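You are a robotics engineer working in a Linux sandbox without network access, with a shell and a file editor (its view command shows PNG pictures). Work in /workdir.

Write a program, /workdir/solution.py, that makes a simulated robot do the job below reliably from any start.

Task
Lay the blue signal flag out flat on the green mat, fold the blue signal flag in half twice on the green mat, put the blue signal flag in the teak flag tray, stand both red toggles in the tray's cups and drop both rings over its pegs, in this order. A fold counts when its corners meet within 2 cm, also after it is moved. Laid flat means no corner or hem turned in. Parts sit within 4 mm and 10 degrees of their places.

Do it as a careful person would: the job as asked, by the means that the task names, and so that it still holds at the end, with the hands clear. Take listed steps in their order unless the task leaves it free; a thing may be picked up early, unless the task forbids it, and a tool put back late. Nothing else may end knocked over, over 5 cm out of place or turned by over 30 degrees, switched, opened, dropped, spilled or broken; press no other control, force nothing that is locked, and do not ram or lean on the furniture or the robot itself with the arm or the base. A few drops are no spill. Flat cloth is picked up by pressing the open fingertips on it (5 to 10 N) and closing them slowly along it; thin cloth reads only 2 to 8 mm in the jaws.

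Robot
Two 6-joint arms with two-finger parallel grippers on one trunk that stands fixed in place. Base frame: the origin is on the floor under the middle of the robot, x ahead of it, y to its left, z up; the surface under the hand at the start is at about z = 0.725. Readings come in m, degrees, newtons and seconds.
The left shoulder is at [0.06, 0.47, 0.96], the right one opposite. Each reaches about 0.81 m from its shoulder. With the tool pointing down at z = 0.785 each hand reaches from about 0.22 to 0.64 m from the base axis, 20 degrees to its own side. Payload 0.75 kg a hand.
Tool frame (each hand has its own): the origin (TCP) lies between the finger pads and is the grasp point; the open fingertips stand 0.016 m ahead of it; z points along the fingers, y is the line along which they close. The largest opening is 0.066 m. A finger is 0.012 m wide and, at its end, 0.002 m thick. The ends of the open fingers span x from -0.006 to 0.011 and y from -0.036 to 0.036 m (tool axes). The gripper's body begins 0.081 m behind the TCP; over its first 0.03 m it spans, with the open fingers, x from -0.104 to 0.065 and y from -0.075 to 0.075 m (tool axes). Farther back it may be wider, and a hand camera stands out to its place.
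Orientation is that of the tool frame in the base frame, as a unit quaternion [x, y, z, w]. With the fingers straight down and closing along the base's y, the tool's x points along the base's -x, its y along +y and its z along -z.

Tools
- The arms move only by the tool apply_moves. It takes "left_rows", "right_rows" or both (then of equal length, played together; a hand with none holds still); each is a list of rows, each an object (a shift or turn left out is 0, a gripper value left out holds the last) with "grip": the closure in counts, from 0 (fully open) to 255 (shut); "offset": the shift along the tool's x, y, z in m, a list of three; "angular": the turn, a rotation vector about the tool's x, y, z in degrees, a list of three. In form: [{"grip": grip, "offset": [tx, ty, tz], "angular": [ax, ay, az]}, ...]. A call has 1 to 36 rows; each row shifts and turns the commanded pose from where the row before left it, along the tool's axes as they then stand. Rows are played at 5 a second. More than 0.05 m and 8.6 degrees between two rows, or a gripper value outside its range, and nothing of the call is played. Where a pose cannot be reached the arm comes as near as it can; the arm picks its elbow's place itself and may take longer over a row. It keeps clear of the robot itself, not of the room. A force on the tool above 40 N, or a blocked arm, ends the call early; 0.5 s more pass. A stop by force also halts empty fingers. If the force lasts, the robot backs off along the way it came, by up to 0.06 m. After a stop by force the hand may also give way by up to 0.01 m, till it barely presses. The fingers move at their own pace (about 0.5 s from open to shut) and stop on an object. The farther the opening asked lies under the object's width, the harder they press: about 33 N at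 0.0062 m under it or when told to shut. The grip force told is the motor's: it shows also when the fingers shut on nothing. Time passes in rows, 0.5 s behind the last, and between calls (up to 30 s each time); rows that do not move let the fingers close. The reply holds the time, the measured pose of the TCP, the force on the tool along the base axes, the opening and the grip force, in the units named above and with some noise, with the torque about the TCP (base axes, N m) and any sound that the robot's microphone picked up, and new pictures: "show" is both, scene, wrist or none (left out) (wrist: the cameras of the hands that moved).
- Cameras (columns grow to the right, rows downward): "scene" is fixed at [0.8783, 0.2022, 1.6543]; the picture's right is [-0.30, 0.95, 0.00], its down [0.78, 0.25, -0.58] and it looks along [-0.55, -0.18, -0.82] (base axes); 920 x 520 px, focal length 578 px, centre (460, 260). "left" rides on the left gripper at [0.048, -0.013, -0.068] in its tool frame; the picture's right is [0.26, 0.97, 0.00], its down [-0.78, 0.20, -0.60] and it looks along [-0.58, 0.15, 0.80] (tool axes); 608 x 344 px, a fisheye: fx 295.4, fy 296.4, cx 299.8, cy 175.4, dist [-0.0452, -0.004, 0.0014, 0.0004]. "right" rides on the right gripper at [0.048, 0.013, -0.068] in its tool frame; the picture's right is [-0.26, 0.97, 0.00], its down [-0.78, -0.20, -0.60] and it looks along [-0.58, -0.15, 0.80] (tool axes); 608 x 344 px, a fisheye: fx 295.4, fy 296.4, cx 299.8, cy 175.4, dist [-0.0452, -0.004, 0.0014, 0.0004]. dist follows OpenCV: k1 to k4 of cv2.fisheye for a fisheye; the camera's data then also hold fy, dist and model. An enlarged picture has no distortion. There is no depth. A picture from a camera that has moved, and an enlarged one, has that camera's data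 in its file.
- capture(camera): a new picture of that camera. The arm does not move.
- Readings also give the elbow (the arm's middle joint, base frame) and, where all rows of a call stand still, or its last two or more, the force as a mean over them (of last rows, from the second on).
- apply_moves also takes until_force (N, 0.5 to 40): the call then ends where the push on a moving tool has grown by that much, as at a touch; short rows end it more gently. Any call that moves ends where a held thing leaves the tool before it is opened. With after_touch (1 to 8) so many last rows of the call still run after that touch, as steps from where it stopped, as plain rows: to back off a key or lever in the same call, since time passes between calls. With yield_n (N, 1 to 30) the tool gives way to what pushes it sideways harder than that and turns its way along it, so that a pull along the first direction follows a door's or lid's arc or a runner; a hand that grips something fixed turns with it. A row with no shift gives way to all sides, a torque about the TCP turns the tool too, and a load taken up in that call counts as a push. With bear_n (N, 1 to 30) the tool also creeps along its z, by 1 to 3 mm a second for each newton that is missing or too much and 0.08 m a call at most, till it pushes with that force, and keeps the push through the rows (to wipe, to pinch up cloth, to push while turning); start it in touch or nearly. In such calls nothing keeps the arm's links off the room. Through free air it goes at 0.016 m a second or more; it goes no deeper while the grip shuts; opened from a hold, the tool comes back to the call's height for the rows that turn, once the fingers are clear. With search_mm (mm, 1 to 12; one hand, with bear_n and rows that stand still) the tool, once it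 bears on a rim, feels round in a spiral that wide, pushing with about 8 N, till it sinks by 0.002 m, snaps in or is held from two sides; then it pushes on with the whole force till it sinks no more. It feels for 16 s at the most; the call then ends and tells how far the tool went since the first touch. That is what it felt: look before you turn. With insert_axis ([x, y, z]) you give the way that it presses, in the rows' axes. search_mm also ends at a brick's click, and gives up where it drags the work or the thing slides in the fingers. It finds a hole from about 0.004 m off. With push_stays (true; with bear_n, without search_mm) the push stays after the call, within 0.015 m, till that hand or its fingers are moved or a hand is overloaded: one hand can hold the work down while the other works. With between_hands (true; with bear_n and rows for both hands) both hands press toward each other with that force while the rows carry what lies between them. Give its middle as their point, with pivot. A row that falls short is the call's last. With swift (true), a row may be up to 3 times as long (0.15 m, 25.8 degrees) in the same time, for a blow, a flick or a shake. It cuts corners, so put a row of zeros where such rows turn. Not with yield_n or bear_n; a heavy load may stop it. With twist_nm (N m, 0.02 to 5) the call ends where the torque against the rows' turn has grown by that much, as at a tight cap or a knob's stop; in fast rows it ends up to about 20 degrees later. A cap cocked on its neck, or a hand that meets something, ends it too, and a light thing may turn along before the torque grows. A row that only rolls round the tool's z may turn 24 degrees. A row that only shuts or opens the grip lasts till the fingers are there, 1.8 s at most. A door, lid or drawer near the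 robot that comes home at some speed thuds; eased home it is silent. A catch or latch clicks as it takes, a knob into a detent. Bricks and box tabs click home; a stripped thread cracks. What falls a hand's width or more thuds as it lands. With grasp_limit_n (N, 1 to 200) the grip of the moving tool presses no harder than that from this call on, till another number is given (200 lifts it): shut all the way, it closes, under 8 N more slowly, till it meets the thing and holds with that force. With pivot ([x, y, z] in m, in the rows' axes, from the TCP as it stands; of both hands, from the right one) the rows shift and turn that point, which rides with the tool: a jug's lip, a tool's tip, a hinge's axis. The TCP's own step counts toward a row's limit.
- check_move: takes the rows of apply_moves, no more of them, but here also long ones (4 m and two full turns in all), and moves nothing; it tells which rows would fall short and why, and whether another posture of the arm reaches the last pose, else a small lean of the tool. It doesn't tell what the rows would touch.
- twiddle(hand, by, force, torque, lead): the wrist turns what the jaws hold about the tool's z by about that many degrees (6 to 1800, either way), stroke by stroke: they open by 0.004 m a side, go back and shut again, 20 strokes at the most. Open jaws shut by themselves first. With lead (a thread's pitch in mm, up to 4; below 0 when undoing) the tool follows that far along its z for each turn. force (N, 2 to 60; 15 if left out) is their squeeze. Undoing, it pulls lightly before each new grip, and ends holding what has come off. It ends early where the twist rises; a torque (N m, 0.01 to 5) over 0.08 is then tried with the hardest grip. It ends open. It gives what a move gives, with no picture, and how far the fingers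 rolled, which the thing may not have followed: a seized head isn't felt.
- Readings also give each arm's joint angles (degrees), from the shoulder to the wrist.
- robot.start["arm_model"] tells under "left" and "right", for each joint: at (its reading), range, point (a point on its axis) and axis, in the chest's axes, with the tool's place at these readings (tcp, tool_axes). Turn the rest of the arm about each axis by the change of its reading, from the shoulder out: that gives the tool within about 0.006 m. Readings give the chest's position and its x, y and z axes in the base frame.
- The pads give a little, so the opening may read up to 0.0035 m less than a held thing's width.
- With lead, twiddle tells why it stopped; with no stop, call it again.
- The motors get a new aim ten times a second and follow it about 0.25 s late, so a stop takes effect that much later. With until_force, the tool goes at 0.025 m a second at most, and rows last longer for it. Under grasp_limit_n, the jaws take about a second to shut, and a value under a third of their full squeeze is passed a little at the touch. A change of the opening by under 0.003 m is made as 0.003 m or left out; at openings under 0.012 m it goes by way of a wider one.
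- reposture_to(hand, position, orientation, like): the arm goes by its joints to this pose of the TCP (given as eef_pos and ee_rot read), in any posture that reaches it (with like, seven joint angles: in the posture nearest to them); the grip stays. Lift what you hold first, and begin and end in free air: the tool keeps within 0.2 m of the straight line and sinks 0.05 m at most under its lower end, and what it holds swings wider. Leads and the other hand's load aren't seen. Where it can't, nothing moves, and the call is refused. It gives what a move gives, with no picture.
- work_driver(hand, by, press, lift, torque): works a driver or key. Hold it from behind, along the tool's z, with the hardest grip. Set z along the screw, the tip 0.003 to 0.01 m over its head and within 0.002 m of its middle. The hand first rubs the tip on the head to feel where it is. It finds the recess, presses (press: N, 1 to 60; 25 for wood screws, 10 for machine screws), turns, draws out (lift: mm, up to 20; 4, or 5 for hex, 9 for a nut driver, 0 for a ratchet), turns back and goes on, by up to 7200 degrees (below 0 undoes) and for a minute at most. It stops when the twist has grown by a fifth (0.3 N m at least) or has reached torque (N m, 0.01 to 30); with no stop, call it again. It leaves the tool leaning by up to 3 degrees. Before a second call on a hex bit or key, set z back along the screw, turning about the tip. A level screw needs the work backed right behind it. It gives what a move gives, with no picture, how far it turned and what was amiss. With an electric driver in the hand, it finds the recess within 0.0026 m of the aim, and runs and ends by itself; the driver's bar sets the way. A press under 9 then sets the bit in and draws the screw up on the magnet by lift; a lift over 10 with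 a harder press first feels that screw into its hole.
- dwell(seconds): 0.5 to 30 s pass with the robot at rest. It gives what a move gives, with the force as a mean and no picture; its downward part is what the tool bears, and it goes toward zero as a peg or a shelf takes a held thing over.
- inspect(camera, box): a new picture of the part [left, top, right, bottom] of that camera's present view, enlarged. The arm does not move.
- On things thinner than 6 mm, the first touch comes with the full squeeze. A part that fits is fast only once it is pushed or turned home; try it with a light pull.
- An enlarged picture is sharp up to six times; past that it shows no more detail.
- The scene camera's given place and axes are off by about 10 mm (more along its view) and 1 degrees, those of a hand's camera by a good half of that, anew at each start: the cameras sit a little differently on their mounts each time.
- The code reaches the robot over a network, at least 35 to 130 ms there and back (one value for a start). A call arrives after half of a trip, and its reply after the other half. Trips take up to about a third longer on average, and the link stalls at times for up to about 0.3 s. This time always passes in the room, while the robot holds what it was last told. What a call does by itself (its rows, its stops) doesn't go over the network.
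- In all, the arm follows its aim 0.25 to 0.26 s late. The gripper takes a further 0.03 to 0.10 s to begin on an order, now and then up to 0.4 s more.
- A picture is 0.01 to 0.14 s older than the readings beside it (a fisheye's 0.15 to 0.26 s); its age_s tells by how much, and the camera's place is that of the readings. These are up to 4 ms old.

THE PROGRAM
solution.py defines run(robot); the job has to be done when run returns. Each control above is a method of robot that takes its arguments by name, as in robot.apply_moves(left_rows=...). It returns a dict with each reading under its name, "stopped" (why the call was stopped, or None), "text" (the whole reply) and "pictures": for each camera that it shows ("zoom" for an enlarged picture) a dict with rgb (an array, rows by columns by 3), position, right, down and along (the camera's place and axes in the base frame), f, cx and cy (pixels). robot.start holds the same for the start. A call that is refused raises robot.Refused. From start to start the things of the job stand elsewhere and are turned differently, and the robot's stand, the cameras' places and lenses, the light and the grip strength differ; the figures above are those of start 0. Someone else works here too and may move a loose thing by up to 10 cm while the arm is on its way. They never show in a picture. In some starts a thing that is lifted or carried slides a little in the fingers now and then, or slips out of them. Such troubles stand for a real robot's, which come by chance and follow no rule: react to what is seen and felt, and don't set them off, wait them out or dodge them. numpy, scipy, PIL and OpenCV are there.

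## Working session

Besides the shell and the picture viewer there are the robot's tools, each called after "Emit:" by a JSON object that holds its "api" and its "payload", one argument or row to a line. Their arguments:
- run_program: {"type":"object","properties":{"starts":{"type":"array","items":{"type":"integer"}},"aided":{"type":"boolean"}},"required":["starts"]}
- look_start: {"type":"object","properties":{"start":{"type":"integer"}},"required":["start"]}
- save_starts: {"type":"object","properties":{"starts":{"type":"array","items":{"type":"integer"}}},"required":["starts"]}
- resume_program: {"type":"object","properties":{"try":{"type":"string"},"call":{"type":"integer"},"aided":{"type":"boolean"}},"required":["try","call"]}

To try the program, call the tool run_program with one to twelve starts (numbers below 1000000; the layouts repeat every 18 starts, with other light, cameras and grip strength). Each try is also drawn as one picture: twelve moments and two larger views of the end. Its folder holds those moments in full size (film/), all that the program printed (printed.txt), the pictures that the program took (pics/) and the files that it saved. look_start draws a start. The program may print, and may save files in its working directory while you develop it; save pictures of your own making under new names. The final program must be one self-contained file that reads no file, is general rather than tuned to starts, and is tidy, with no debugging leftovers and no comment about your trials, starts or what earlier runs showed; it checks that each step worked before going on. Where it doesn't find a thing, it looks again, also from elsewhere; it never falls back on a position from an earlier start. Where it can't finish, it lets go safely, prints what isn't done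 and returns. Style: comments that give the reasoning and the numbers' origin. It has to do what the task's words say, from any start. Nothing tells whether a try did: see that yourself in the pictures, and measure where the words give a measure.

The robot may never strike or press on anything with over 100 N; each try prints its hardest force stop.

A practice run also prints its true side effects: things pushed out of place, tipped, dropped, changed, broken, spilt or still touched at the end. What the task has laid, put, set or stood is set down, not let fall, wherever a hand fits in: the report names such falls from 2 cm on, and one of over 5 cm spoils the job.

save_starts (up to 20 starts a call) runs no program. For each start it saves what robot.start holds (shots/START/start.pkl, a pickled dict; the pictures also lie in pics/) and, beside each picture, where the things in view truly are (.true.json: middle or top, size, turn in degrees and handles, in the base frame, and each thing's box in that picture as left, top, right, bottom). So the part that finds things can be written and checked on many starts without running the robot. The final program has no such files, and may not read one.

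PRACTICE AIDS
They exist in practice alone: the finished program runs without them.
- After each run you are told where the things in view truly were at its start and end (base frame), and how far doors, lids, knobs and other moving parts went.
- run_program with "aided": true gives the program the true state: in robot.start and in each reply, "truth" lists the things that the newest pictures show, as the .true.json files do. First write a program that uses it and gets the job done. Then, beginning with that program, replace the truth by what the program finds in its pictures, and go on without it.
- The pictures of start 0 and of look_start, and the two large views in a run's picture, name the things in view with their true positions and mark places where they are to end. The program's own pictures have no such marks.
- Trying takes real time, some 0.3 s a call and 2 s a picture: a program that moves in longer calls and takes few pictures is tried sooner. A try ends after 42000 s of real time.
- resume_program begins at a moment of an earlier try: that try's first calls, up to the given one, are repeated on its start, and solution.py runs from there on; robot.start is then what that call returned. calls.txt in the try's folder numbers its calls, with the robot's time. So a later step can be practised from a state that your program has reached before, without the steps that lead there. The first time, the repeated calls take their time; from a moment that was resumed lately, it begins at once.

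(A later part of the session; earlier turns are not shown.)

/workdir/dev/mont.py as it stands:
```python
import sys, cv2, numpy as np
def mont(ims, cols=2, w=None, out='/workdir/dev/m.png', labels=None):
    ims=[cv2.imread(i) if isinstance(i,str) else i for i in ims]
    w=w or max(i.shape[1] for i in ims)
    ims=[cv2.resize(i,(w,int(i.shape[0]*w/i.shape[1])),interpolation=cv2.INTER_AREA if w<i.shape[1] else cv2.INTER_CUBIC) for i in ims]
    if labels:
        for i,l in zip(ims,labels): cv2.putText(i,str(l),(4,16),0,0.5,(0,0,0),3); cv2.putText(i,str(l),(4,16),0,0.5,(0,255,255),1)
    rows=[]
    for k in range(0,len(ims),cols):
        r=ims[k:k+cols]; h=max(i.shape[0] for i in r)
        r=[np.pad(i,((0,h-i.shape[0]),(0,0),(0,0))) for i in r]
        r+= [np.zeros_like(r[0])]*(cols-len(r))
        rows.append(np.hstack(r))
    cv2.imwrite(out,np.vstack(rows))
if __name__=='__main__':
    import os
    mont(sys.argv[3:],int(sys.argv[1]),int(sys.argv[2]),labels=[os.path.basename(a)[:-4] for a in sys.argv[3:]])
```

Emit:
{"api": "run_program", "payload": {
  "starts": [0,18,36,54,72,90,108,126,144,162,180,198],
  "aided": true
}}

```text
start 0: the program ran to its end; ended at 112 s after 83 calls; force stops 0; side effects: none; picture: runs/014_start0/film.png
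truly, at the start (base frame, m): blue signal flag middle [0.416, 0.02, 0.732], its own corners [[0.277, 0.141, 0.725], [0.268, -0.113, 0.736], [0.568, -0.105, 0.725], [0.572, 0.09, 0.727]], 63% lying open; green mat top [0.415, 0.005, 0.725], turned -90.0 degrees; teak flag tray inside top [0.408, -0.359, 0.731], turned -66.0 degrees; teak flag tray middle [0.385, -0.369, 0.741], turned -66.0 degrees; flag toggle middle [0.268, 0.445, 0.747], turned 27.0 degrees; halyard ring middle [0.282, 0.4, 0.735], turned -65.0 degrees; flag toggle middle [0.329, 0.341, 0.756], turned -42.0 degrees; halyard ring middle [0.374, 0.336, 0.737], turned -177.0 degrees; toggle board middle [0.314, 0.325, 0.733], turned -98.0 degrees
truly, at the end (base frame, m): blue signal flag middle [0.382, -0.027, 0.735], its own corners [[0.411, 0.043, 0.748], [0.415, 0.047, 0.729], [0.466, -0.01, 0.745], [0.444, 0.006, 0.747]], 17% lying open; green mat top [0.415, 0.005, 0.725], turned -90.0 degrees; teak flag tray inside top [0.408, -0.359, 0.731], turned -66.0 degrees; teak flag tray middle [0.385, -0.369, 0.741], turned -66.0 degrees; flag toggle middle [0.268, 0.445, 0.747], turned 27.0 degrees; halyard ring middle [0.282, 0.4, 0.735], turned -65.0 degrees; flag toggle middle [0.329, 0.341, 0.756], turned -42.0 degrees; halyard ring middle [0.374, 0.336, 0.737], turned -177.0 degrees; toggle board middle [0.314, 0.325, 0.733], turned -98.0 degrees; teak scrubbing brush middle [0.895, -0.365, 0.745], turned -97.0 degrees; winch grease tin middle [0.9, -0.53, 0.745], turned -70.0 degrees

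start 18: the program ran to its end; ended at 120 s after 85 calls; force stops 0; side effects: none; picture: runs/014_start18/film.png
truly, at the start (base frame, m): blue signal flag middle [0.416, 0.02, 0.732], its own corners [[0.277, 0.141, 0.725], [0.268, -0.113, 0.736], [0.568, -0.105, 0.725], [0.572, 0.09, 0.727]], 63% lying open; green mat top [0.415, 0.005, 0.725], turned -90.0 degrees; teak flag tray inside top [0.408, -0.359, 0.731], turned -66.0 degrees; teak flag tray middle [0.385, -0.369, 0.741], turned -66.0 degrees; flag toggle middle [0.268, 0.445, 0.747], turned 27.0 degrees; halyard ring middle [0.282, 0.4, 0.735], turned -65.0 degrees; flag toggle middle [0.329, 0.341, 0.756], turned -42.0 degrees; halyard ring middle [0.374, 0.336, 0.737], turned -177.0 degrees; toggle board middle [0.314, 0.325, 0.733], turned -98.0 degrees
truly, at the end (base frame, m): blue signal flag middle [0.418, -0.323, 0.739], its own corners [[0.391, -0.24, 0.766], [0.389, -0.21, 0.743], [0.491, -0.274, 0.732], [0.426, -0.288, 0.742]], 22% lying open; green mat top [0.415, 0.005, 0.725], turned -90.0 degrees; teak flag tray inside top [0.408, -0.359, 0.731], turned -66.0 degrees; teak flag tray middle [0.385, -0.369, 0.741], turned -66.0 degrees; flag toggle middle [0.268, 0.445, 0.747], turned 27.0 degrees; halyard ring middle [0.282, 0.4, 0.735], turned -65.0 degrees; flag toggle middle [0.329, 0.341, 0.756], turned -42.0 degrees; halyard ring middle [0.374, 0.336, 0.737], turned -177.0 degrees; toggle board middle [0.314, 0.325, 0.733], turned -98.0 degrees; teak scrubbing brush middle [0.895, -0.365, 0.745], turned -97.0 degrees; winch grease tin middle [0.9, -0.53, 0.745], turned -70.0 degrees

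start 36: the program ran to its end; ended at 117 s after 81 calls; force stops 0; side effects: none; picture: runs/014_start36/film.png
truly, at the start (base frame, m): blue signal flag middle [0.416, 0.02, 0.732], its own corners [[0.277, 0.141, 0.725], [0.268, -0.113, 0.736], [0.568, -0.105, 0.725], [0.572, 0.09, 0.727]], 63% lying open; green mat top [0.415, 0.005, 0.725], turned -90.0 degrees; teak flag tray inside top [0.408, -0.359, 0.731], turned -66.0 degrees; teak flag tray middle [0.385, -0.369, 0.741], turned -66.0 degrees; flag toggle middle [0.268, 0.445, 0.747], turned 27.0 degrees; halyard ring middle [0.282, 0.4, 0.735], turned -65.0 degrees; flag toggle middle [0.329, 0.341, 0.756], turned -42.0 degrees; halyard ring middle [0.374, 0.336, 0.737], turned -177.0 degrees; toggle board middle [0.314, 0.325, 0.733], turned -98.0 degrees
truly, at the end (base frame, m): blue signal flag middle [0.434, -0.305, 0.744], its own corners [[0.426, -0.225, 0.77], [0.39, -0.218, 0.767], [0.537, -0.3, 0.775], [0.447, -0.27, 0.734]], 20% lying open; green mat top [0.415, 0.005, 0.725], turned -90.0 degrees; teak flag tray inside top [0.408, -0.359, 0.731], turned -66.0 degrees; teak flag tray middle [0.385, -0.369, 0.741], turned -66.0 degrees; flag toggle middle [0.268, 0.445, 0.747], turned 27.0 degrees; halyard ring middle [0.282, 0.4, 0.735], turned -65.0 degrees; flag toggle middle [0.329, 0.341, 0.756], turned -42.0 degrees; halyard ring middle [0.374, 0.336, 0.737], turned -177.0 degrees; toggle board middle [0.314, 0.325, 0.733], turned -98.0 degrees; winch grease tin middle [0.9, -0.53, 0.745], turned -70.0 degrees

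start 54: the program ran to its end; ended at 119 s after 80 calls; force stops 0; side effects: none; picture: runs/014_start54/film.png
truly, at the start (base frame, m): blue signal flag middle [0.416, 0.02, 0.732], its own corners [[0.277, 0.141, 0.725], [0.268, -0.113, 0.736], [0.568, -0.105, 0.725], [0.572, 0.09, 0.727]], 63% lying open; green mat top [0.415, 0.005, 0.725], turned -90.0 degrees; teak flag tray inside top [0.408, -0.359, 0.731], turned -66.0 degrees; teak flag tray middle [0.385, -0.369, 0.741], turned -66.0 degrees; flag toggle middle [0.268, 0.445, 0.747], turned 27.0 degrees; halyard ring middle [0.282, 0.4, 0.735], turned -65.0 degrees; flag toggle middle [0.329, 0.341, 0.756], turned -42.0 degrees; halyard ring middle [0.374, 0.336, 0.737], turned -177.0 degrees; toggle board middle [0.314, 0.325, 0.733], turned -98.0 degrees
truly, at the end (base frame, m): blue signal flag middle [0.433, -0.372, 0.737], its own corners [[0.462, -0.293, 0.743], [0.463, -0.278, 0.744], [0.494, -0.279, 0.744], [0.475, -0.305, 0.739]], 19% lying open; green mat top [0.415, 0.005, 0.725], turned -90.0 degrees; teak flag tray inside top [0.408, -0.359, 0.731], turned -66.0 degrees; teak flag tray middle [0.385, -0.369, 0.741], turned -66.0 degrees; flag toggle middle [0.268, 0.445, 0.747], turned 27.0 degrees; halyard ring middle [0.282, 0.4, 0.735], turned -65.0 degrees; flag toggle middle [0.329, 0.341, 0.756], turned -42.0 degrees; halyard ring middle [0.374, 0.336, 0.737], turned -177.0 degrees; toggle board middle [0.314, 0.325, 0.733], turned -98.0 degrees; teak scrubbing brush middle [0.895, -0.365, 0.745], turned -97.0 degrees

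start 72: the program ran to its end; ended at 111 s after 83 calls; force stops 0; side effects: none; picture: runs/014_start72/film.png
truly, at the start (base frame, m): blue signal flag middle [0.416, 0.02, 0.732], its own corners [[0.277, 0.141, 0.725], [0.268, -0.113, 0.736], [0.568, -0.105, 0.725], [0.572, 0.09, 0.727]], 63% lying open; green mat top [0.415, 0.005, 0.725], turned -90.0 degrees; teak flag tray inside top [0.408, -0.359, 0.731], turned -66.0 degrees; teak flag tray middle [0.385, -0.369, 0.741], turned -66.0 degrees; flag toggle middle [0.268, 0.445, 0.747], turned 27.0 degrees; halyard ring middle [0.282, 0.4, 0.735], turned -65.0 degrees; flag toggle middle [0.329, 0.341, 0.756], turned -42.0 degrees; halyard ring middle [0.374, 0.336, 0.737], turned -177.0 degrees; toggle board middle [0.314, 0.325, 0.733], turned -98.0 degrees
truly, at the end (base frame, m): blue signal flag middle [0.439, -0.354, 0.736], its own corners [[0.489, -0.281, 0.761], [0.487, -0.279, 0.754], [0.502, -0.308, 0.745], [0.48, -0.282, 0.758]], 16% lying open; green mat top [0.415, 0.005, 0.725], turned -90.0 degrees; teak flag tray inside top [0.408, -0.359, 0.731], turned -66.0 degrees; teak flag tray middle [0.385, -0.369, 0.741], turned -66.0 degrees; flag toggle middle [0.268, 0.445, 0.747], turned 27.0 degrees; halyard ring middle [0.282, 0.4, 0.735], turned -65.0 degrees; flag toggle middle [0.329, 0.341, 0.756], turned -42.0 degrees; halyard ring middle [0.374, 0.336, 0.737], turned -177.0 degrees; toggle board middle [0.314, 0.325, 0.733], turned -98.0 degrees; teak scrubbing brush middle [0.895, -0.365, 0.745], turned -97.0 degrees

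start 90: the program ran to its end; ended at 111 s after 82 calls; force stops 0; side effects: none; picture: runs/014_start90/film.png
truly, at the start (base frame, m): blue signal flag middle [0.416, 0.02, 0.732], its own corners [[0.277, 0.141, 0.725], [0.268, -0.113, 0.736], [0.568, -0.105, 0.725], [0.572, 0.09, 0.727]], 63% lying open; green mat top [0.415, 0.005, 0.725], turned -90.0 degrees; teak flag tray inside top [0.408, -0.359, 0.731], turned -66.0 degrees; teak flag tray middle [0.385, -0.369, 0.741], turned -66.0 degrees; flag toggle middle [0.268, 0.445, 0.747], turned 27.0 degrees; halyard ring middle [0.282, 0.4, 0.735], turned -65.0 degrees; flag toggle middle [0.329, 0.341, 0.756], turned -42.0 degrees; halyard ring middle [0.374, 0.336, 0.737], turned -177.0 degrees; toggle board middle [0.314, 0.325, 0.733], turned -98.0 degrees
truly, at the end (base frame, m): blue signal flag middle [0.419, -0.379, 0.736], its own corners [[0.451, -0.288, 0.743], [0.402, -0.27, 0.732], [0.467, -0.284, 0.732], [0.42, -0.28, 0.743]], 19% lying open; green mat top [0.415, 0.005, 0.725], turned -90.0 degrees; teak flag tray inside top [0.408, -0.359, 0.731], turned -66.0 degrees; teak flag tray middle [0.385, -0.369, 0.741], turned -66.0 degrees; flag toggle middle [0.268, 0.445, 0.747], turned 27.0 degrees; halyard ring middle [0.282, 0.4, 0.735], turned -65.0 degrees; flag toggle middle [0.329, 0.341, 0.756], turned -42.0 degrees; halyard ring middle [0.374, 0.336, 0.737], turned -177.0 degrees; toggle board middle [0.314, 0.325, 0.733], turned -98.0 degrees

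start 108: the program ran to its end; ended at 112 s after 76 calls; force stops 0; side effects: none; picture: runs/014_start108/film.png
truly, at the start (base frame, m): blue signal flag middle [0.416, 0.02, 0.732], its own corners [[0.277, 0.141, 0.725], [0.268, -0.113, 0.736], [0.568, -0.105, 0.725], [0.572, 0.09, 0.727]], 63% lying open; green mat top [0.415, 0.005, 0.725], turned -90.0 degrees; teak flag tray inside top [0.408, -0.359, 0.731], turned -66.0 degrees; teak flag tray middle [0.385, -0.369, 0.741], turned -66.0 degrees; flag toggle middle [0.268, 0.445, 0.747], turned 27.0 degrees; halyard ring middle [0.282, 0.4, 0.735], turned -65.0 degrees; flag toggle middle [0.329, 0.341, 0.756], turned -42.0 degrees; halyard ring middle [0.374, 0.336, 0.737], turned -177.0 degrees; toggle board middle [0.314, 0.325, 0.733], turned -98.0 degrees
truly, at the end (base frame, m): blue signal flag middle [0.441, -0.368, 0.736], its own corners [[0.446, -0.289, 0.74], [0.461, -0.281, 0.738], [0.499, -0.29, 0.748], [0.454, -0.297, 0.743]], 17% lying open; green mat top [0.415, 0.005, 0.725], turned -90.0 degrees; teak flag tray inside top [0.408, -0.359, 0.731], turned -66.0 degrees; teak flag tray middle [0.385, -0.369, 0.741], turned -66.0 degrees; flag toggle middle [0.268, 0.445, 0.747], turned 27.0 degrees; halyard ring middle [0.282, 0.4, 0.735], turned -65.0 degrees; flag toggle middle [0.329, 0.341, 0.756], turned -42.0 degrees; halyard ring middle [0.374, 0.336, 0.737], turned -177.0 degrees; toggle board middle [0.314, 0.325, 0.733], turned -98.0 degrees; teak scrubbing brush middle [0.895, -0.365, 0.745], turned -97.0 degrees; winch grease tin middle [0.9, -0.53, 0.745], turned -70.0 degrees

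start 126: the program ran to its end; ended at 108 s after 77 calls; force stops 0; side effects: none; picture: runs/014_start126/film.png
truly, at the start (base frame, m): blue signal flag middle [0.416, 0.02, 0.732], its own corners [[0.277, 0.141, 0.725], [0.268, -0.113, 0.736], [0.568, -0.105, 0.725], [0.572, 0.09, 0.727]], 63% lying open; green mat top [0.415, 0.005, 0.725], turned -90.0 degrees; teak flag tray inside top [0.408, -0.359, 0.731], turned -66.0 degrees; teak flag tray middle [0.385, -0.369, 0.741], turned -66.0 degrees; flag toggle middle [0.268, 0.445, 0.747], turned 27.0 degrees; halyard ring middle [0.282, 0.4, 0.735], turned -65.0 degrees; flag toggle middle [0.329, 0.341, 0.756], turned -42.0 degrees; halyard ring middle [0.374, 0.336, 0.737], turned -177.0 degrees; toggle board middle [0.314, 0.325, 0.733], turned -98.0 degrees
truly, at the end (base frame, m): blue signal flag middle [0.436, -0.299, 0.741], its own corners [[0.426, -0.219, 0.759], [0.346, -0.239, 0.758], [0.546, -0.285, 0.776], [0.452, -0.273, 0.738]], 24% lying open; green mat top [0.415, 0.005, 0.725], turned -90.0 degrees; teak flag tray inside top [0.408, -0.359, 0.731], turned -66.0 degrees; teak flag tray middle [0.385, -0.369, 0.741], turned -66.0 degrees; flag toggle middle [0.268, 0.445, 0.747], turned 27.0 degrees; halyard ring middle [0.282, 0.4, 0.735], turned -65.0 degrees; flag toggle middle [0.329, 0.341, 0.756], turned -42.0 degrees; halyard ring middle [0.374, 0.336, 0.737], turned -177.0 degrees; toggle board middle [0.314, 0.325, 0.733], turned -98.0 degrees

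start 144: the program ran to its end; ended at 109 s after 80 calls; force stops 0; side effects: none; picture: runs/014_start144/film.png
truly, at the start (base frame, m): blue signal flag middle [0.416, 0.02, 0.732], its own corners [[0.277, 0.141, 0.725], [0.268, -0.113, 0.736], [0.568, -0.105, 0.725], [0.572, 0.09, 0.727]], 63% lying open; green mat top [0.415, 0.005, 0.725], turned -90.0 degrees; teak flag tray inside top [0.408, -0.359, 0.731], turned -66.0 degrees; teak flag tray middle [0.385, -0.369, 0.741], turned -66.0 degrees; flag toggle middle [0.268, 0.445, 0.747], turned 27.0 degrees; halyard ring middle [0.282, 0.4, 0.735], turned -65.0 degrees; flag toggle middle [0.329, 0.341, 0.756], turned -42.0 degrees; halyard ring middle [0.374, 0.336, 0.737], turned -177.0 degrees; toggle board middle [0.314, 0.325, 0.733], turned -98.0 degrees
truly, at the end (base frame, m): blue signal flag middle [0.434, -0.373, 0.736], its own corners [[0.468, -0.297, 0.735], [0.461, -0.283, 0.742], [0.469, -0.287, 0.732], [0.485, -0.299, 0.742]], 15% lying open; green mat top [0.415, 0.005, 0.725], turned -90.0 degrees; teak flag tray inside top [0.408, -0.359, 0.731], turned -66.0 degrees; teak flag tray middle [0.385, -0.369, 0.741], turned -66.0 degrees; flag toggle middle [0.268, 0.445, 0.747], turned 27.0 degrees; halyard ring middle [0.282, 0.4, 0.735], turned -65.0 degrees; flag toggle middle [0.329, 0.341, 0.756], turned -42.0 degrees; halyard ring middle [0.374, 0.336, 0.737], turned -177.0 degrees; toggle board middle [0.314, 0.325, 0.733], turned -98.0 degrees; teak scrubbing brush middle [0.895, -0.365, 0.745], turned -97.0 degrees

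start 162: the program ran to its end; ended at 115 s after 77 calls; force stops 0; side effects: none; picture: runs/014_start162/film.png
truly, at the start (base frame, m): blue signal flag middle [0.416, 0.02, 0.732], its own corners [[0.277, 0.141, 0.725], [0.268, -0.113, 0.736], [0.568, -0.105, 0.725], [0.572, 0.09, 0.727]], 63% lying open; green mat top [0.415, 0.005, 0.725], turned -90.0 degrees; teak flag tray inside top [0.408, -0.359, 0.731], turned -66.0 degrees; teak flag tray middle [0.385, -0.369, 0.741], turned -66.0 degrees; flag toggle middle [0.268, 0.445, 0.747], turned 27.0 degrees; halyard ring middle [0.282, 0.4, 0.735], turned -65.0 degrees; flag toggle middle [0.329, 0.341, 0.756], turned -42.0 degrees; halyard ring middle [0.374, 0.336, 0.737], turned -177.0 degrees; toggle board middle [0.314, 0.325, 0.733], turned -98.0 degrees
truly, at the end (base frame, m): blue signal flag middle [0.398, -0.006, 0.733], its own corners [[0.444, 0.103, 0.738], [0.363, -0.008, 0.727], [0.509, -0.051, 0.736], [0.433, 0.016, 0.74]], 22% lying open; green mat top [0.415, 0.005, 0.725], turned -90.0 degrees; teak flag tray inside top [0.408, -0.359, 0.731], turned -66.0 degrees; teak flag tray middle [0.385, -0.369, 0.741], turned -66.0 degrees; flag toggle middle [0.268, 0.445, 0.747], turned 27.0 degrees; halyard ring middle [0.282, 0.4, 0.735], turned -65.0 degrees; flag toggle middle [0.329, 0.341, 0.756], turned -42.0 degrees; halyard ring middle [0.374, 0.336, 0.737], turned -177.0 degrees; toggle board middle [0.314, 0.325, 0.733], turned -98.0 degrees; teak scrubbing brush middle [0.895, -0.365, 0.745], turned -97.0 degrees; winch grease tin middle [0.9, -0.53, 0.745], turned -70.0 degrees

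start 180: the program ran to its end; ended at 107 s after 80 calls; force stops 0; side effects: none; picture: runs/014_start180/film.png
truly, at the start (base frame, m): blue signal flag middle [0.416, 0.02, 0.732], its own corners [[0.277, 0.141, 0.725], [0.268, -0.113, 0.736], [0.568, -0.105, 0.725], [0.572, 0.09, 0.727]], 63% lying open; green mat top [0.415, 0.005, 0.725], turned -90.0 degrees; teak flag tray inside top [0.408, -0.359, 0.731], turned -66.0 degrees; teak flag tray middle [0.385, -0.369, 0.741], turned -66.0 degrees; flag toggle middle [0.268, 0.445, 0.747], turned 27.0 degrees; halyard ring middle [0.282, 0.4, 0.735], turned -65.0 degrees; flag toggle middle [0.329, 0.341, 0.756], turned -42.0 degrees; halyard ring middle [0.374, 0.336, 0.737], turned -177.0 degrees; toggle board middle [0.314, 0.325, 0.733], turned -98.0 degrees
truly, at the end (base frame, m): blue signal flag middle [0.442, -0.358, 0.738], its own corners [[0.478, -0.263, 0.745], [0.473, -0.26, 0.744], [0.483, -0.258, 0.732], [0.487, -0.311, 0.752]], 17% lying open; green mat top [0.415, 0.005, 0.725], turned -90.0 degrees; teak flag tray inside top [0.408, -0.359, 0.731], turned -66.0 degrees; teak flag tray middle [0.385, -0.369, 0.741], turned -66.0 degrees; flag toggle middle [0.268, 0.445, 0.747], turned 27.0 degrees; halyard ring middle [0.282, 0.4, 0.735], turned -65.0 degrees; flag toggle middle [0.329, 0.341, 0.756], turned -42.0 degrees; halyard ring middle [0.374, 0.336, 0.737], turned -177.0 degrees; toggle board middle [0.314, 0.325, 0.733], turned -98.0 degrees

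start 198: the program ran to its end; ended at 123 s after 81 calls; force stops 0; side effects: none; picture: runs/014_start198/film.png
truly, at the start (base frame, m): blue signal flag middle [0.416, 0.02, 0.732], its own corners [[0.277, 0.141, 0.725], [0.268, -0.113, 0.736], [0.568, -0.105, 0.725], [0.572, 0.09, 0.727]], 63% lying open; green mat top [0.415, 0.005, 0.725], turned -90.0 degrees; teak flag tray inside top [0.408, -0.359, 0.731], turned -66.0 degrees; teak flag tray middle [0.385, -0.369, 0.741], turned -66.0 degrees; flag toggle middle [0.268, 0.445, 0.747], turned 27.0 degrees; halyard ring middle [0.282, 0.4, 0.735], turned -65.0 degrees; flag toggle middle [0.329, 0.341, 0.756], turned -42.0 degrees; halyard ring middle [0.374, 0.336, 0.737], turned -177.0 degrees; toggle board middle [0.314, 0.325, 0.733], turned -98.0 degrees
truly, at the end (base frame, m): blue signal flag middle [0.367, -0.061, 0.73], its own corners [[0.432, 0.011, 0.737], [0.422, 0.019, 0.742], [0.451, 0.003, 0.735], [0.441, 0.007, 0.734]], 18% lying open; green mat top [0.415, 0.005, 0.725], turned -90.0 degrees; teak flag tray inside top [0.408, -0.359, 0.731], turned -66.0 degrees; teak flag tray middle [0.385, -0.369, 0.741], turned -66.0 degrees; flag toggle middle [0.268, 0.445, 0.747], turned 27.0 degrees; halyard ring middle [0.282, 0.4, 0.735], turned -65.0 degrees; flag toggle middle [0.329, 0.341, 0.756], turned -42.0 degrees; halyard ring middle [0.374, 0.336, 0.737], turned -177.0 degrees; toggle board middle [0.314, 0.325, 0.733], turned -98.0 degrees
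```

```bash
cd /workdir; for s in 0 18 36 54 72 90 108 126 144 162 180 198; do echo "== $s $(grep mode runs/014_start$s/log.txt) $(grep -E "PINCH 1" runs/014_start$s/log.txt | cut -c12- | tr '\n' ' ')"; grep -E "GAPS (FOLD1)" runs/014_start$s/log.txt | sed -e 's/\[\[.*\]\]//' | cut -c8-110; sed -n '/GAPS FOLD1/,$p' runs/014_start$s/log.txt | grep -E "REL (shut|FLING|COMB|SMOOTH|FREE)" | cut -c8-150 | tr -s ' ' | sed -e 's/\. / /g; s/\.\]/]/g; s/top 0.[0-9]*//; s/ z \[[^]]*\]//' ;  done
```

```text
== 0 mode sweep 15 20 10 f l w 0.0017 d [109, 108] r w 0.0017 d [104, 119] 
 FOLD1 t 40.7  open 0.43 top 0.744 | 03 [3. 1. 8.] 12 [15.  6.  0.] 01 [ -11. -379.   -3.] max 380.0
shut h4 back [ 148 -141 -133 148] across [32 50 63 35] MAX 289.0 open 0.35  w 0.0017 
FLING0 h20 back [213 167 103 103] across [-110 0 94 80] MAX 232.0 open 0.26  w 0.0017 
SMOOTH h18 back [206 177 100 110] across [-121 -7 71 55] MAX 219.0 open 0.23  w 0.0017 
COMB h15 back [158 169 114 137] across [-18 -4 62 24] MAX 91.0 open 0.18  w 0.0017 
FLING1 h16 back [161 164 107 124] across [ 7 11 62 40] MAX 78.0 open 0.17  w 0.0017 
FREE h71 back [161 165 108 124] across [ 6 10 61 39] MAX 78.0 open 0.17  w 0.0298 
== 18 mode sweep 15 30 10 c l w 0.0017 d [108, 113] r w 0.0018 d [104, 119] 
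 FOLD1 t 45.4  open 0.47 top 0.745 | 03 [19. -5. 10.] 12 [27.  2.  0.] 01 [  -6. -379.   -2.] max 379.0
shut h5 back [ 153 -146 -140 148] across [24 33 58 42] MAX 299.0 open 0.39  w 0.0018 
COMB h13 back [122 216 125 146] across [42 27 74 4] MAX 104.0 open 0.24  w 0.0017 
FLING1 h18 back [172 122 101 138] across [ 9 6 67 6] MAX 92.0 open 0.2  w 0.0017 
SMOOTH h14 back [221 171 114 148] across [-3 -5 86 7] MAX 139.0 open 0.23  w 0.0017 
FLING0 h18 back [218 172 132 150] across [-16 -30 59 -2] MAX 114.0 open 0.2  w 0.0017 
FREE h77 back [220 174 132 152] across [-17 -31 59 -3] MAX 117.0 open 0.21  w 0.0297 
== 36 mode sweep 15 -20 10 f l w 0.0017 d [113, 110] r w 0.0017 d [110, 134] 
 FOLD1 t 40.4  open 0.45 top 0.739 | 03 [ 4.  4. 10.] 12 [25.  9.  0.] 01 [  -5. -379.   -3.] max 383.0
shut h2 back [ 140 -125 -111 142] across [42 72 90 44] MAX 268.0 open 0.38  w 0.0035 
FLING0 h16 back [218 164 88 134] across [-20 -2 108 -1] MAX 182.0 open 0.3  w 0.0017 
SMOOTH h13 back [261 193 87 151] across [-0 3 99 -2] MAX 200.0 open 0.26  w 0.0017 
COMB h12 back [ 82 180 108 139] across [ 55 -16 88 -2] MAX 126.0 open 0.19  w 0.0017 
FLING1 h17 back [170 199 62 131] across [ 17 13 107 33] MAX 166.0 open 0.21  w 0.0017 
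FREE h75 back [174 202 65 135] across [ 18 13 108 34] MAX 167.0 open 0.22  w 0.0296 
== 54 mode sweep 30 20 10 f l w 0.0019 d [109, 111] r w 0.0019 d [100, 117] 
 FOLD1 t 41.1  open 0.45 top 0.74 | 03 [ 8. -2.  9.] 12 [12.  2.  0.] 01 [  -8. -379.   -2.] max 379.0
shut h3 back [ 151 -137 -132 151] across [39 68 78 45] MAX 289.0 open 0.37  w 0.0022 
FLING1 h19 back [135 127 106 134] across [57 65 90 58] MAX 44.0 open 0.22  w 0.0022 
SMOOTH h16 back [134 129 113 126] across [44 59 87 47] MAX 48.0 open 0.19  w 0.0022 
COMB h13 back [129 136 120 130] across [43 62 88 41] MAX 48.0 open 0.19  w 0.0019 
FLING0 h21 back [126 132 111 124] across [43 55 86 43] MAX 46.0 open 0.18  w 0.0019 
FREE h78 back [130 135 114 128] across [43 56 87 42] MAX 47.0 open 0.19  w 0.03 
== 72 mode sweep 30 -20 16 c l w 0.0015 d [113, 107] r w 0.0015 d [111, 113] 
 FOLD1 t 38.4  open 0.43 top 0.744 | 03 [-13.  -8.  16.] 12 [-2.  1.  1.] 01 [  12. -379.   -3.] max 37
shut h1 back [ 151 -126 -126 144] across [59 76 75 47] MAX 278.0 open 0.36  w 0.0023 
COMB h12 back [140 127 126 132] across [68 75 76 61] MAX 16.0 open 0.19  w 0.0023 
FLING0 h19 back [130 122 80 124] across [76 72 73 65] MAX 50.0 open 0.19  w 0.0023 
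SMOOTH h17 back [125 124 80 123] across [62 63 66 53] MAX 46.0 open 0.16  w 0.0023 
FLING1 h19 back [125 127 82 124] across [56 53 59 47] MAX 45.0 open 0.15  w 0.0023 
FREE h77 back [127 128 84 127] across [58 55 61 49] MAX 45.0 open 0.16  w 0.03 
== 90 mode sweep 55 20 10 c l w 0.0016 d [111, 111] r w 0.0016 d [112, 114] 
 FOLD1 t 42.7  open 0.45 top 0.737 | 03 [ 6. -1.  9.] 12 [13.  3.  0.] 01 [ -10. -379.   -3.] max 379.0
shut h4 back [ 135 -153 -147 134] across [68 60 75 70] MAX 288.0 open 0.35  w 0.0019 
COMB h14 back [131 156 144 14] across [ 64 50 75 -31] MAX 168.0 open 0.2  w 0.0019 
FLING1 h20 back [127 148 121 123] across [64 49 90 49] MAX 52.0 open 0.2  w 0.0019 
SMOOTH h17 back [137 168 112 156] across [59 29 99 34] MAX 90.0 open 0.2  w 0.0019 
FLING0 h20 back [133 167 128 151] across [63 31 81 41] MAX 63.0 open 0.18  w 0.0019 
FREE h80 back [135 170 131 154] across [64 32 82 42] MAX 63.0 open 0.19  w 0.0298 
== 108 mode sweep 15 20 18 f l w 0.0018 d [98, 120] r w 0.0018 d [99, 113] 
 FOLD1 t 41.0  open 0.44 top 0.74 | 03 [19. -6. 12.] 12 [12. -1.  0.] 01 [   5. -378.   -2.] max 379.0
shut h3 back [ 154 -137 -128 146] across [21 49 67 37] MAX 292.0 open 0.35  w 0.0022 
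FLING0 h21 back [144 118 100 133] across [36 76 98 51] MAX 76.0 open 0.22  w 0.0022 
SMOOTH h19 back [135 138 98 124] across [37 49 90 40] MAX 65.0 open 0.18  w 0.0022 
COMB h16 back [139 144 121 134] across [22 41 67 24] MAX 48.0 open 0.17  w 0.0022 
FLING1 h18 back [129 129 97 122] across [32 47 83 33] MAX 60.0 open 0.17  w 0.002 
FREE h75 back [129 129 97 122] across [34 49 85 34] MAX 60.0 open 0.18  w 0.0301 
== 126 mode high 15 -20 10 c l w 0.0016 d [114, 113] r w 0.0016 d [102, 119] 
 FOLD1 t 38.8  open 0.48 top 0.749 | 03 [13. -1. 11.] 12 [28.  5.  0.] 01 [ -11. -379.   -2.] max 379.0
shut h1 back [ 142 -125 -114 136] across [51 71 91 61] MAX 268.0 open 0.4  w 0.0016 
COMB h14 back [119 210 97 122] across [ 12 -102 104 33] MAX 235.0 open 0.26  w 0.0016 
FLING1 h19 back [158 112 85 133] across [ -2 -54 113 8] MAX 169.0 open 0.23  w 0.0016 
SMOOTH h15 back [216 136 86 141] across [ 7 -42 117 4] MAX 170.0 open 0.24  w 0.0016 
FLING0 h18 back [205 129 95 138] across [ -1 -57 108 8] MAX 168.0 open 0.23  w 0.0016 
FREE h76 back [208 132 97 142] across [ 1 -55 110 10] MAX 169.0 open 0.24  w 0.0296 
== 144 mode high 30 30 6 f l w 0.0018 d [94, 92] r w 0.0018 d [92, 97] 
 FOLD1 t 35.1  open 0.42 top 0.745 | 03 [ 5.  6. 11.] 12 [12. 16.  0.] 01 [  -4. -379.   -2.] max 385.0
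shut h4 back [ 120 -148 -132 125] across [79 64 73 84] MAX 274.0 open 0.35  w 0.0022 
FLING0 h19 back [126 141 124 131] across [68 68 76 71] MAX 20.0 open 0.19  w 0.0022 
SMOOTH h16 back [125 139 126 117] across [59 64 70 66] MAX 22.0 open 0.16  w 0.0022 
COMB h14 back [124 151 140 127] across [46 50 54 60] MAX 27.0 open 0.16  w 0.0022 
FLING1 h18 back [110 130 116 106] across [59 61 69 72] MAX 26.0 open 0.15  w 0.0022 
FREE h78 back [115 135 121 111] across [56 58 66 69] MAX 26.0 open 0.16  w 0.0302 
== 162 mode none 10 30 16 c l w 0.0018 d [115, 112] r w 0.0018 d [112, 113] 
 FOLD1 t 36.5  open 0.41 top 0.744 | 03 [-3. -4. 10.] 12 [1. 1. 1.] 01 [  -1. -379.   -2.] max 379.0
shut h4 back [ 151 -143 -146 146] across [37 47 47 34] MAX 297.0 open 0.35  w 0.0059 
COMB h15 back [109 228 77 125] across [ 33 -48 119 37] MAX 226.0 open 0.27  w 0.0018 
FLING1 h18 back [180 101 70 131] across [ 23 -37 123 30] MAX 163.0 open 0.23  w 0.0018 
SMOOTH h14 back [229 171 77 139] across [ 26 -42 113 25] MAX 181.0 open 0.24  w 0.0018 
FLING0 h19 back [224 113 69 136] across [ 37 -43 102 27] MAX 168.0 open 0.21  w 0.0018 
FREE h78 back [228 117 74 141] across [ 38 -43 103 27] MAX 167.0 open 0.22  w 0.0297 
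== 180 mode high 45 -20 10 f l w 0.0019 d [113, 111] r w 0.0019 d [101, 119] 
 FOLD1 t 38.5  open 0.43 top 0.744 | 03 [1. 3. 8.] 12 [13.  7.  0.] 01 [  -1. -379.   -3.] max 382.0
shut h1 back [ 150 -135 -130 152] across [52 74 84 53] MAX 288.0 open 0.35  w 0.0022 
FLING0 h16 back [142 139 129 147] across [61 60 76 57] MAX 31.0 open 0.2  w 0.0022 
SMOOTH h14 back [143 141 134 131] across [53 51 61 49] MAX 17.0 open 0.17  w 0.0022 
COMB h14 back [134 134 130 136] across [62 64 74 43] MAX 32.0 open 0.15  w 0.0022 
FLING1 h18 back [119 121 116 123] across [57 51 64 37] MAX 34.0 open 0.15  w 0.0022 
FREE h78 back [120 122 117 124] across [58 52 65 38] MAX 34.0 open 0.16  w 0.03 
== 198 mode sweep 45 30 16 f l w 0.0018 d [115, 118] r w 0.0016 d [105, 135] 
 FOLD1 t 42.4  open 0.47 top 0.743 | 03 [13.  0. 14.] 12 [31.  5.  0.] 01 [ -21. -378.   -3.] max 380.0
shut h5 back [ 153 -158 -152 152] across [41 33 64 53] MAX 311.0 open 0.38  w 0.0077 
FLING1 h21 back [125 136 122 125] across [67 46 79 77] MAX 36.0 open 0.2  w 0.002 
SMOOTH h17 back [138 147 135 131] across [55 37 65 63] MAX 32.0 open 0.17  w 0.002 
COMB h14 back [139 150 143 138] across [44 34 61 52] MAX 28.0 open 0.17  w 0.002 
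FLING0 h20 back [129 137 120 127] across [63 52 81 72] MAX 34.0 open 0.16  w 0.002 
FREE h79 back [128 137 121 125] across [59 49 78 68] MAX 34.0 open 0.18  w 0.03 
```

```bash
cd /workdir; python3 dev/mont.py 6 300 runs/014_start{0,18,36,54,72,90,108,126,144,162,180,198}/s0{3,5}*.jpg
```

```text
(no output)
```

View /workdir/dev/m.png

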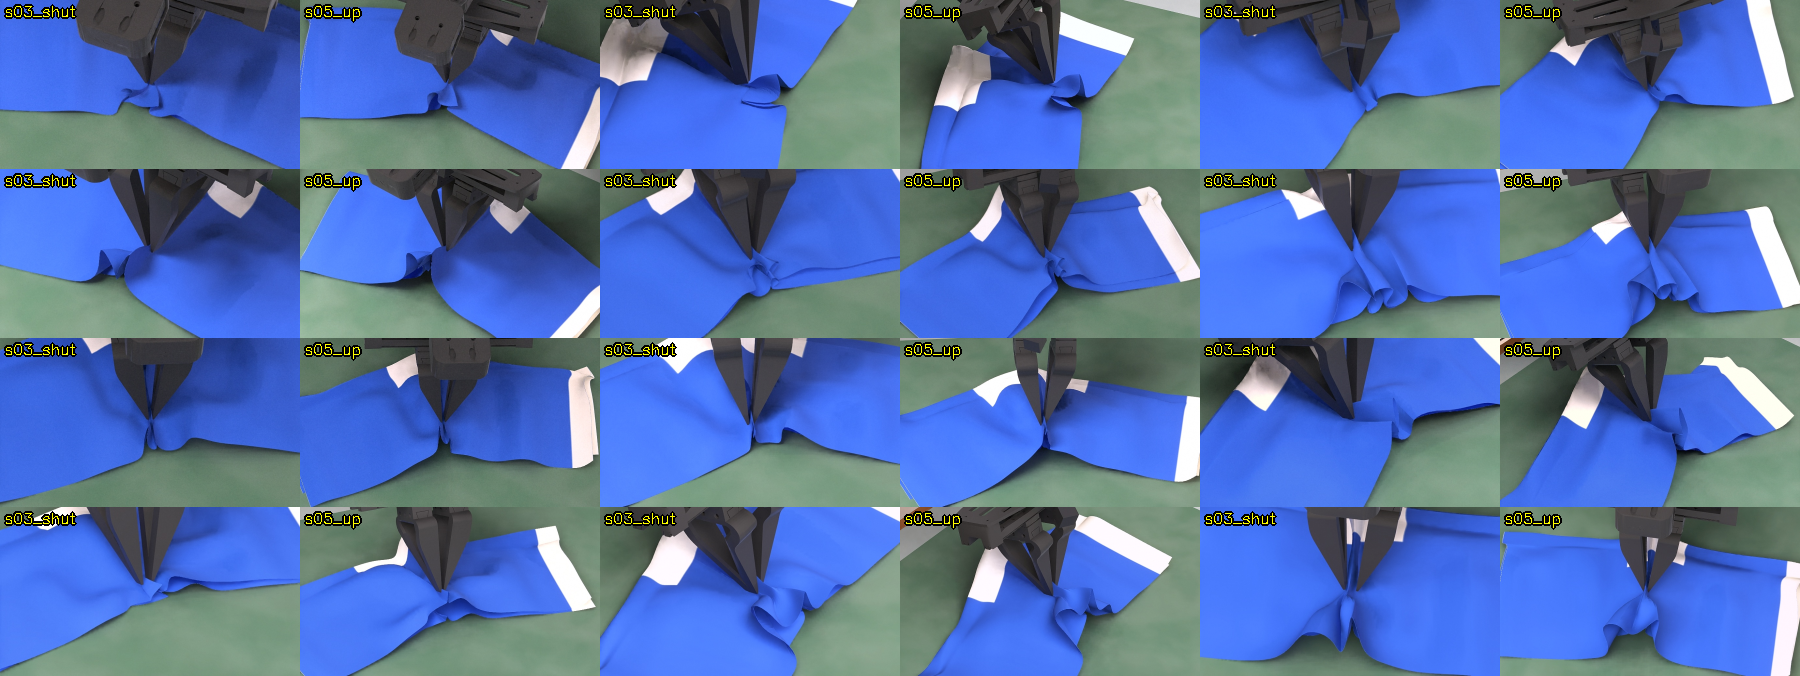

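```bash
cd /workdir; ls; ls src dev runs | head -150; wc -l src/*.py dev/*.py
```

```text
dev
pics
runs
shots
solution.py
src
start0
dev:
__pycache__
an12.py
beam.py
build.py
cal1.pkl
cal1.py
cal2.py
cal3.py
cal4.py
cal5.py
carve.py
col.py
devtools.py
fake.py
gaps.sh
hull.npy
last.sh
layouts.png
layouts.py
m.png
mont.py
plan2.py
r12.npy
replay.py
sheet.py
sheet0.png
sheet1.png
sheet2.png
sol.py
stiff.py
stiff2.py
vis.py
x1.py
x10.py
x11.py
x2.py
x3.py
x4.py
x5.py
x6.py
x7.py
x8.py
x9.py
xcommon.py
xlib.py

runs:
002_start0
003_start0
003_start11
003_start3
003_start9
004_start0
004_start10
004_start12
004_start14
004_start5
004_start7
005_start0
006_start0
006_start108
006_start126
006_start144
006_start162
006_start18
006_start180
006_start198
006_start36
006_start54
006_start72
006_start90
007_start0
007_start108
007_start126
007_start144
007_start162
007_start18
007_start180
007_start198
007_start36
007_start54
007_start72
007_start90
008_start0
008_start108
008_start18
009_start0
009_start108
009_start126
009_start144
009_start162
009_start18
009_start180
009_start198
009_start36
009_start54
009_start72
009_start90
010_start0
010_start108
010_start126
010_start144
010_start162
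010_start18
010_start180
010_start198
010_start36
010_start54
010_start72
010_start90
011_start0
011_start108
011_start126
011_start144
011_start162
011_start18
011_start180
011_start198
011_start36
011_start54
011_start72
011_start90
012_start0
012_start108
012_start126
012_start144
012_start162
012_start18
012_start180
012_start198
012_start36
012_start54
012_start72
012_start90
013_start0
013_start108
013_start126
013_start144
013_start162
013_start18
013_start180
013_start198
013_start36
013_start54
013_start72
013_start90
014_start0
014_start108
014_start126
    18 src/00_head.py
   215 src/10_geom.py
   238 src/20_arm.py
    36 src/25_clear.py
   183 src/30_calib.py
   102 src/40_touch.py
    25 dev/an12.py
    16 dev/beam.py
     7 dev/build.py
    14 dev/cal1.py
    36 dev/cal2.py
    15 dev/cal3.py
    20 dev/cal4.py
    19 dev/cal5.py
    29 dev/carve.py
    10 dev/col.py
    32 dev/devtools.py
    32 dev/fake.py
    21 dev/layouts.py
    17 dev/mont.py
    15 dev/plan2.py
     9 dev/replay.py
    13 dev/sheet.py
   802 dev/sol.py
    23 dev/stiff.py
    21 dev/stiff2.py
    65 dev/vis.py
    11 dev/x1.py
    88 dev/x10.py
    54 dev/x11.py
    24 dev/x2.py
    73 dev/x3.py
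    73 dev/x4.py
    29 dev/x5.py
   114 dev/x6.py
    88 dev/x7.py
    76 dev/x8.py
    59 dev/x9.py
   104 dev/xcommon.py
    65 dev/xlib.py
  2891 total
```

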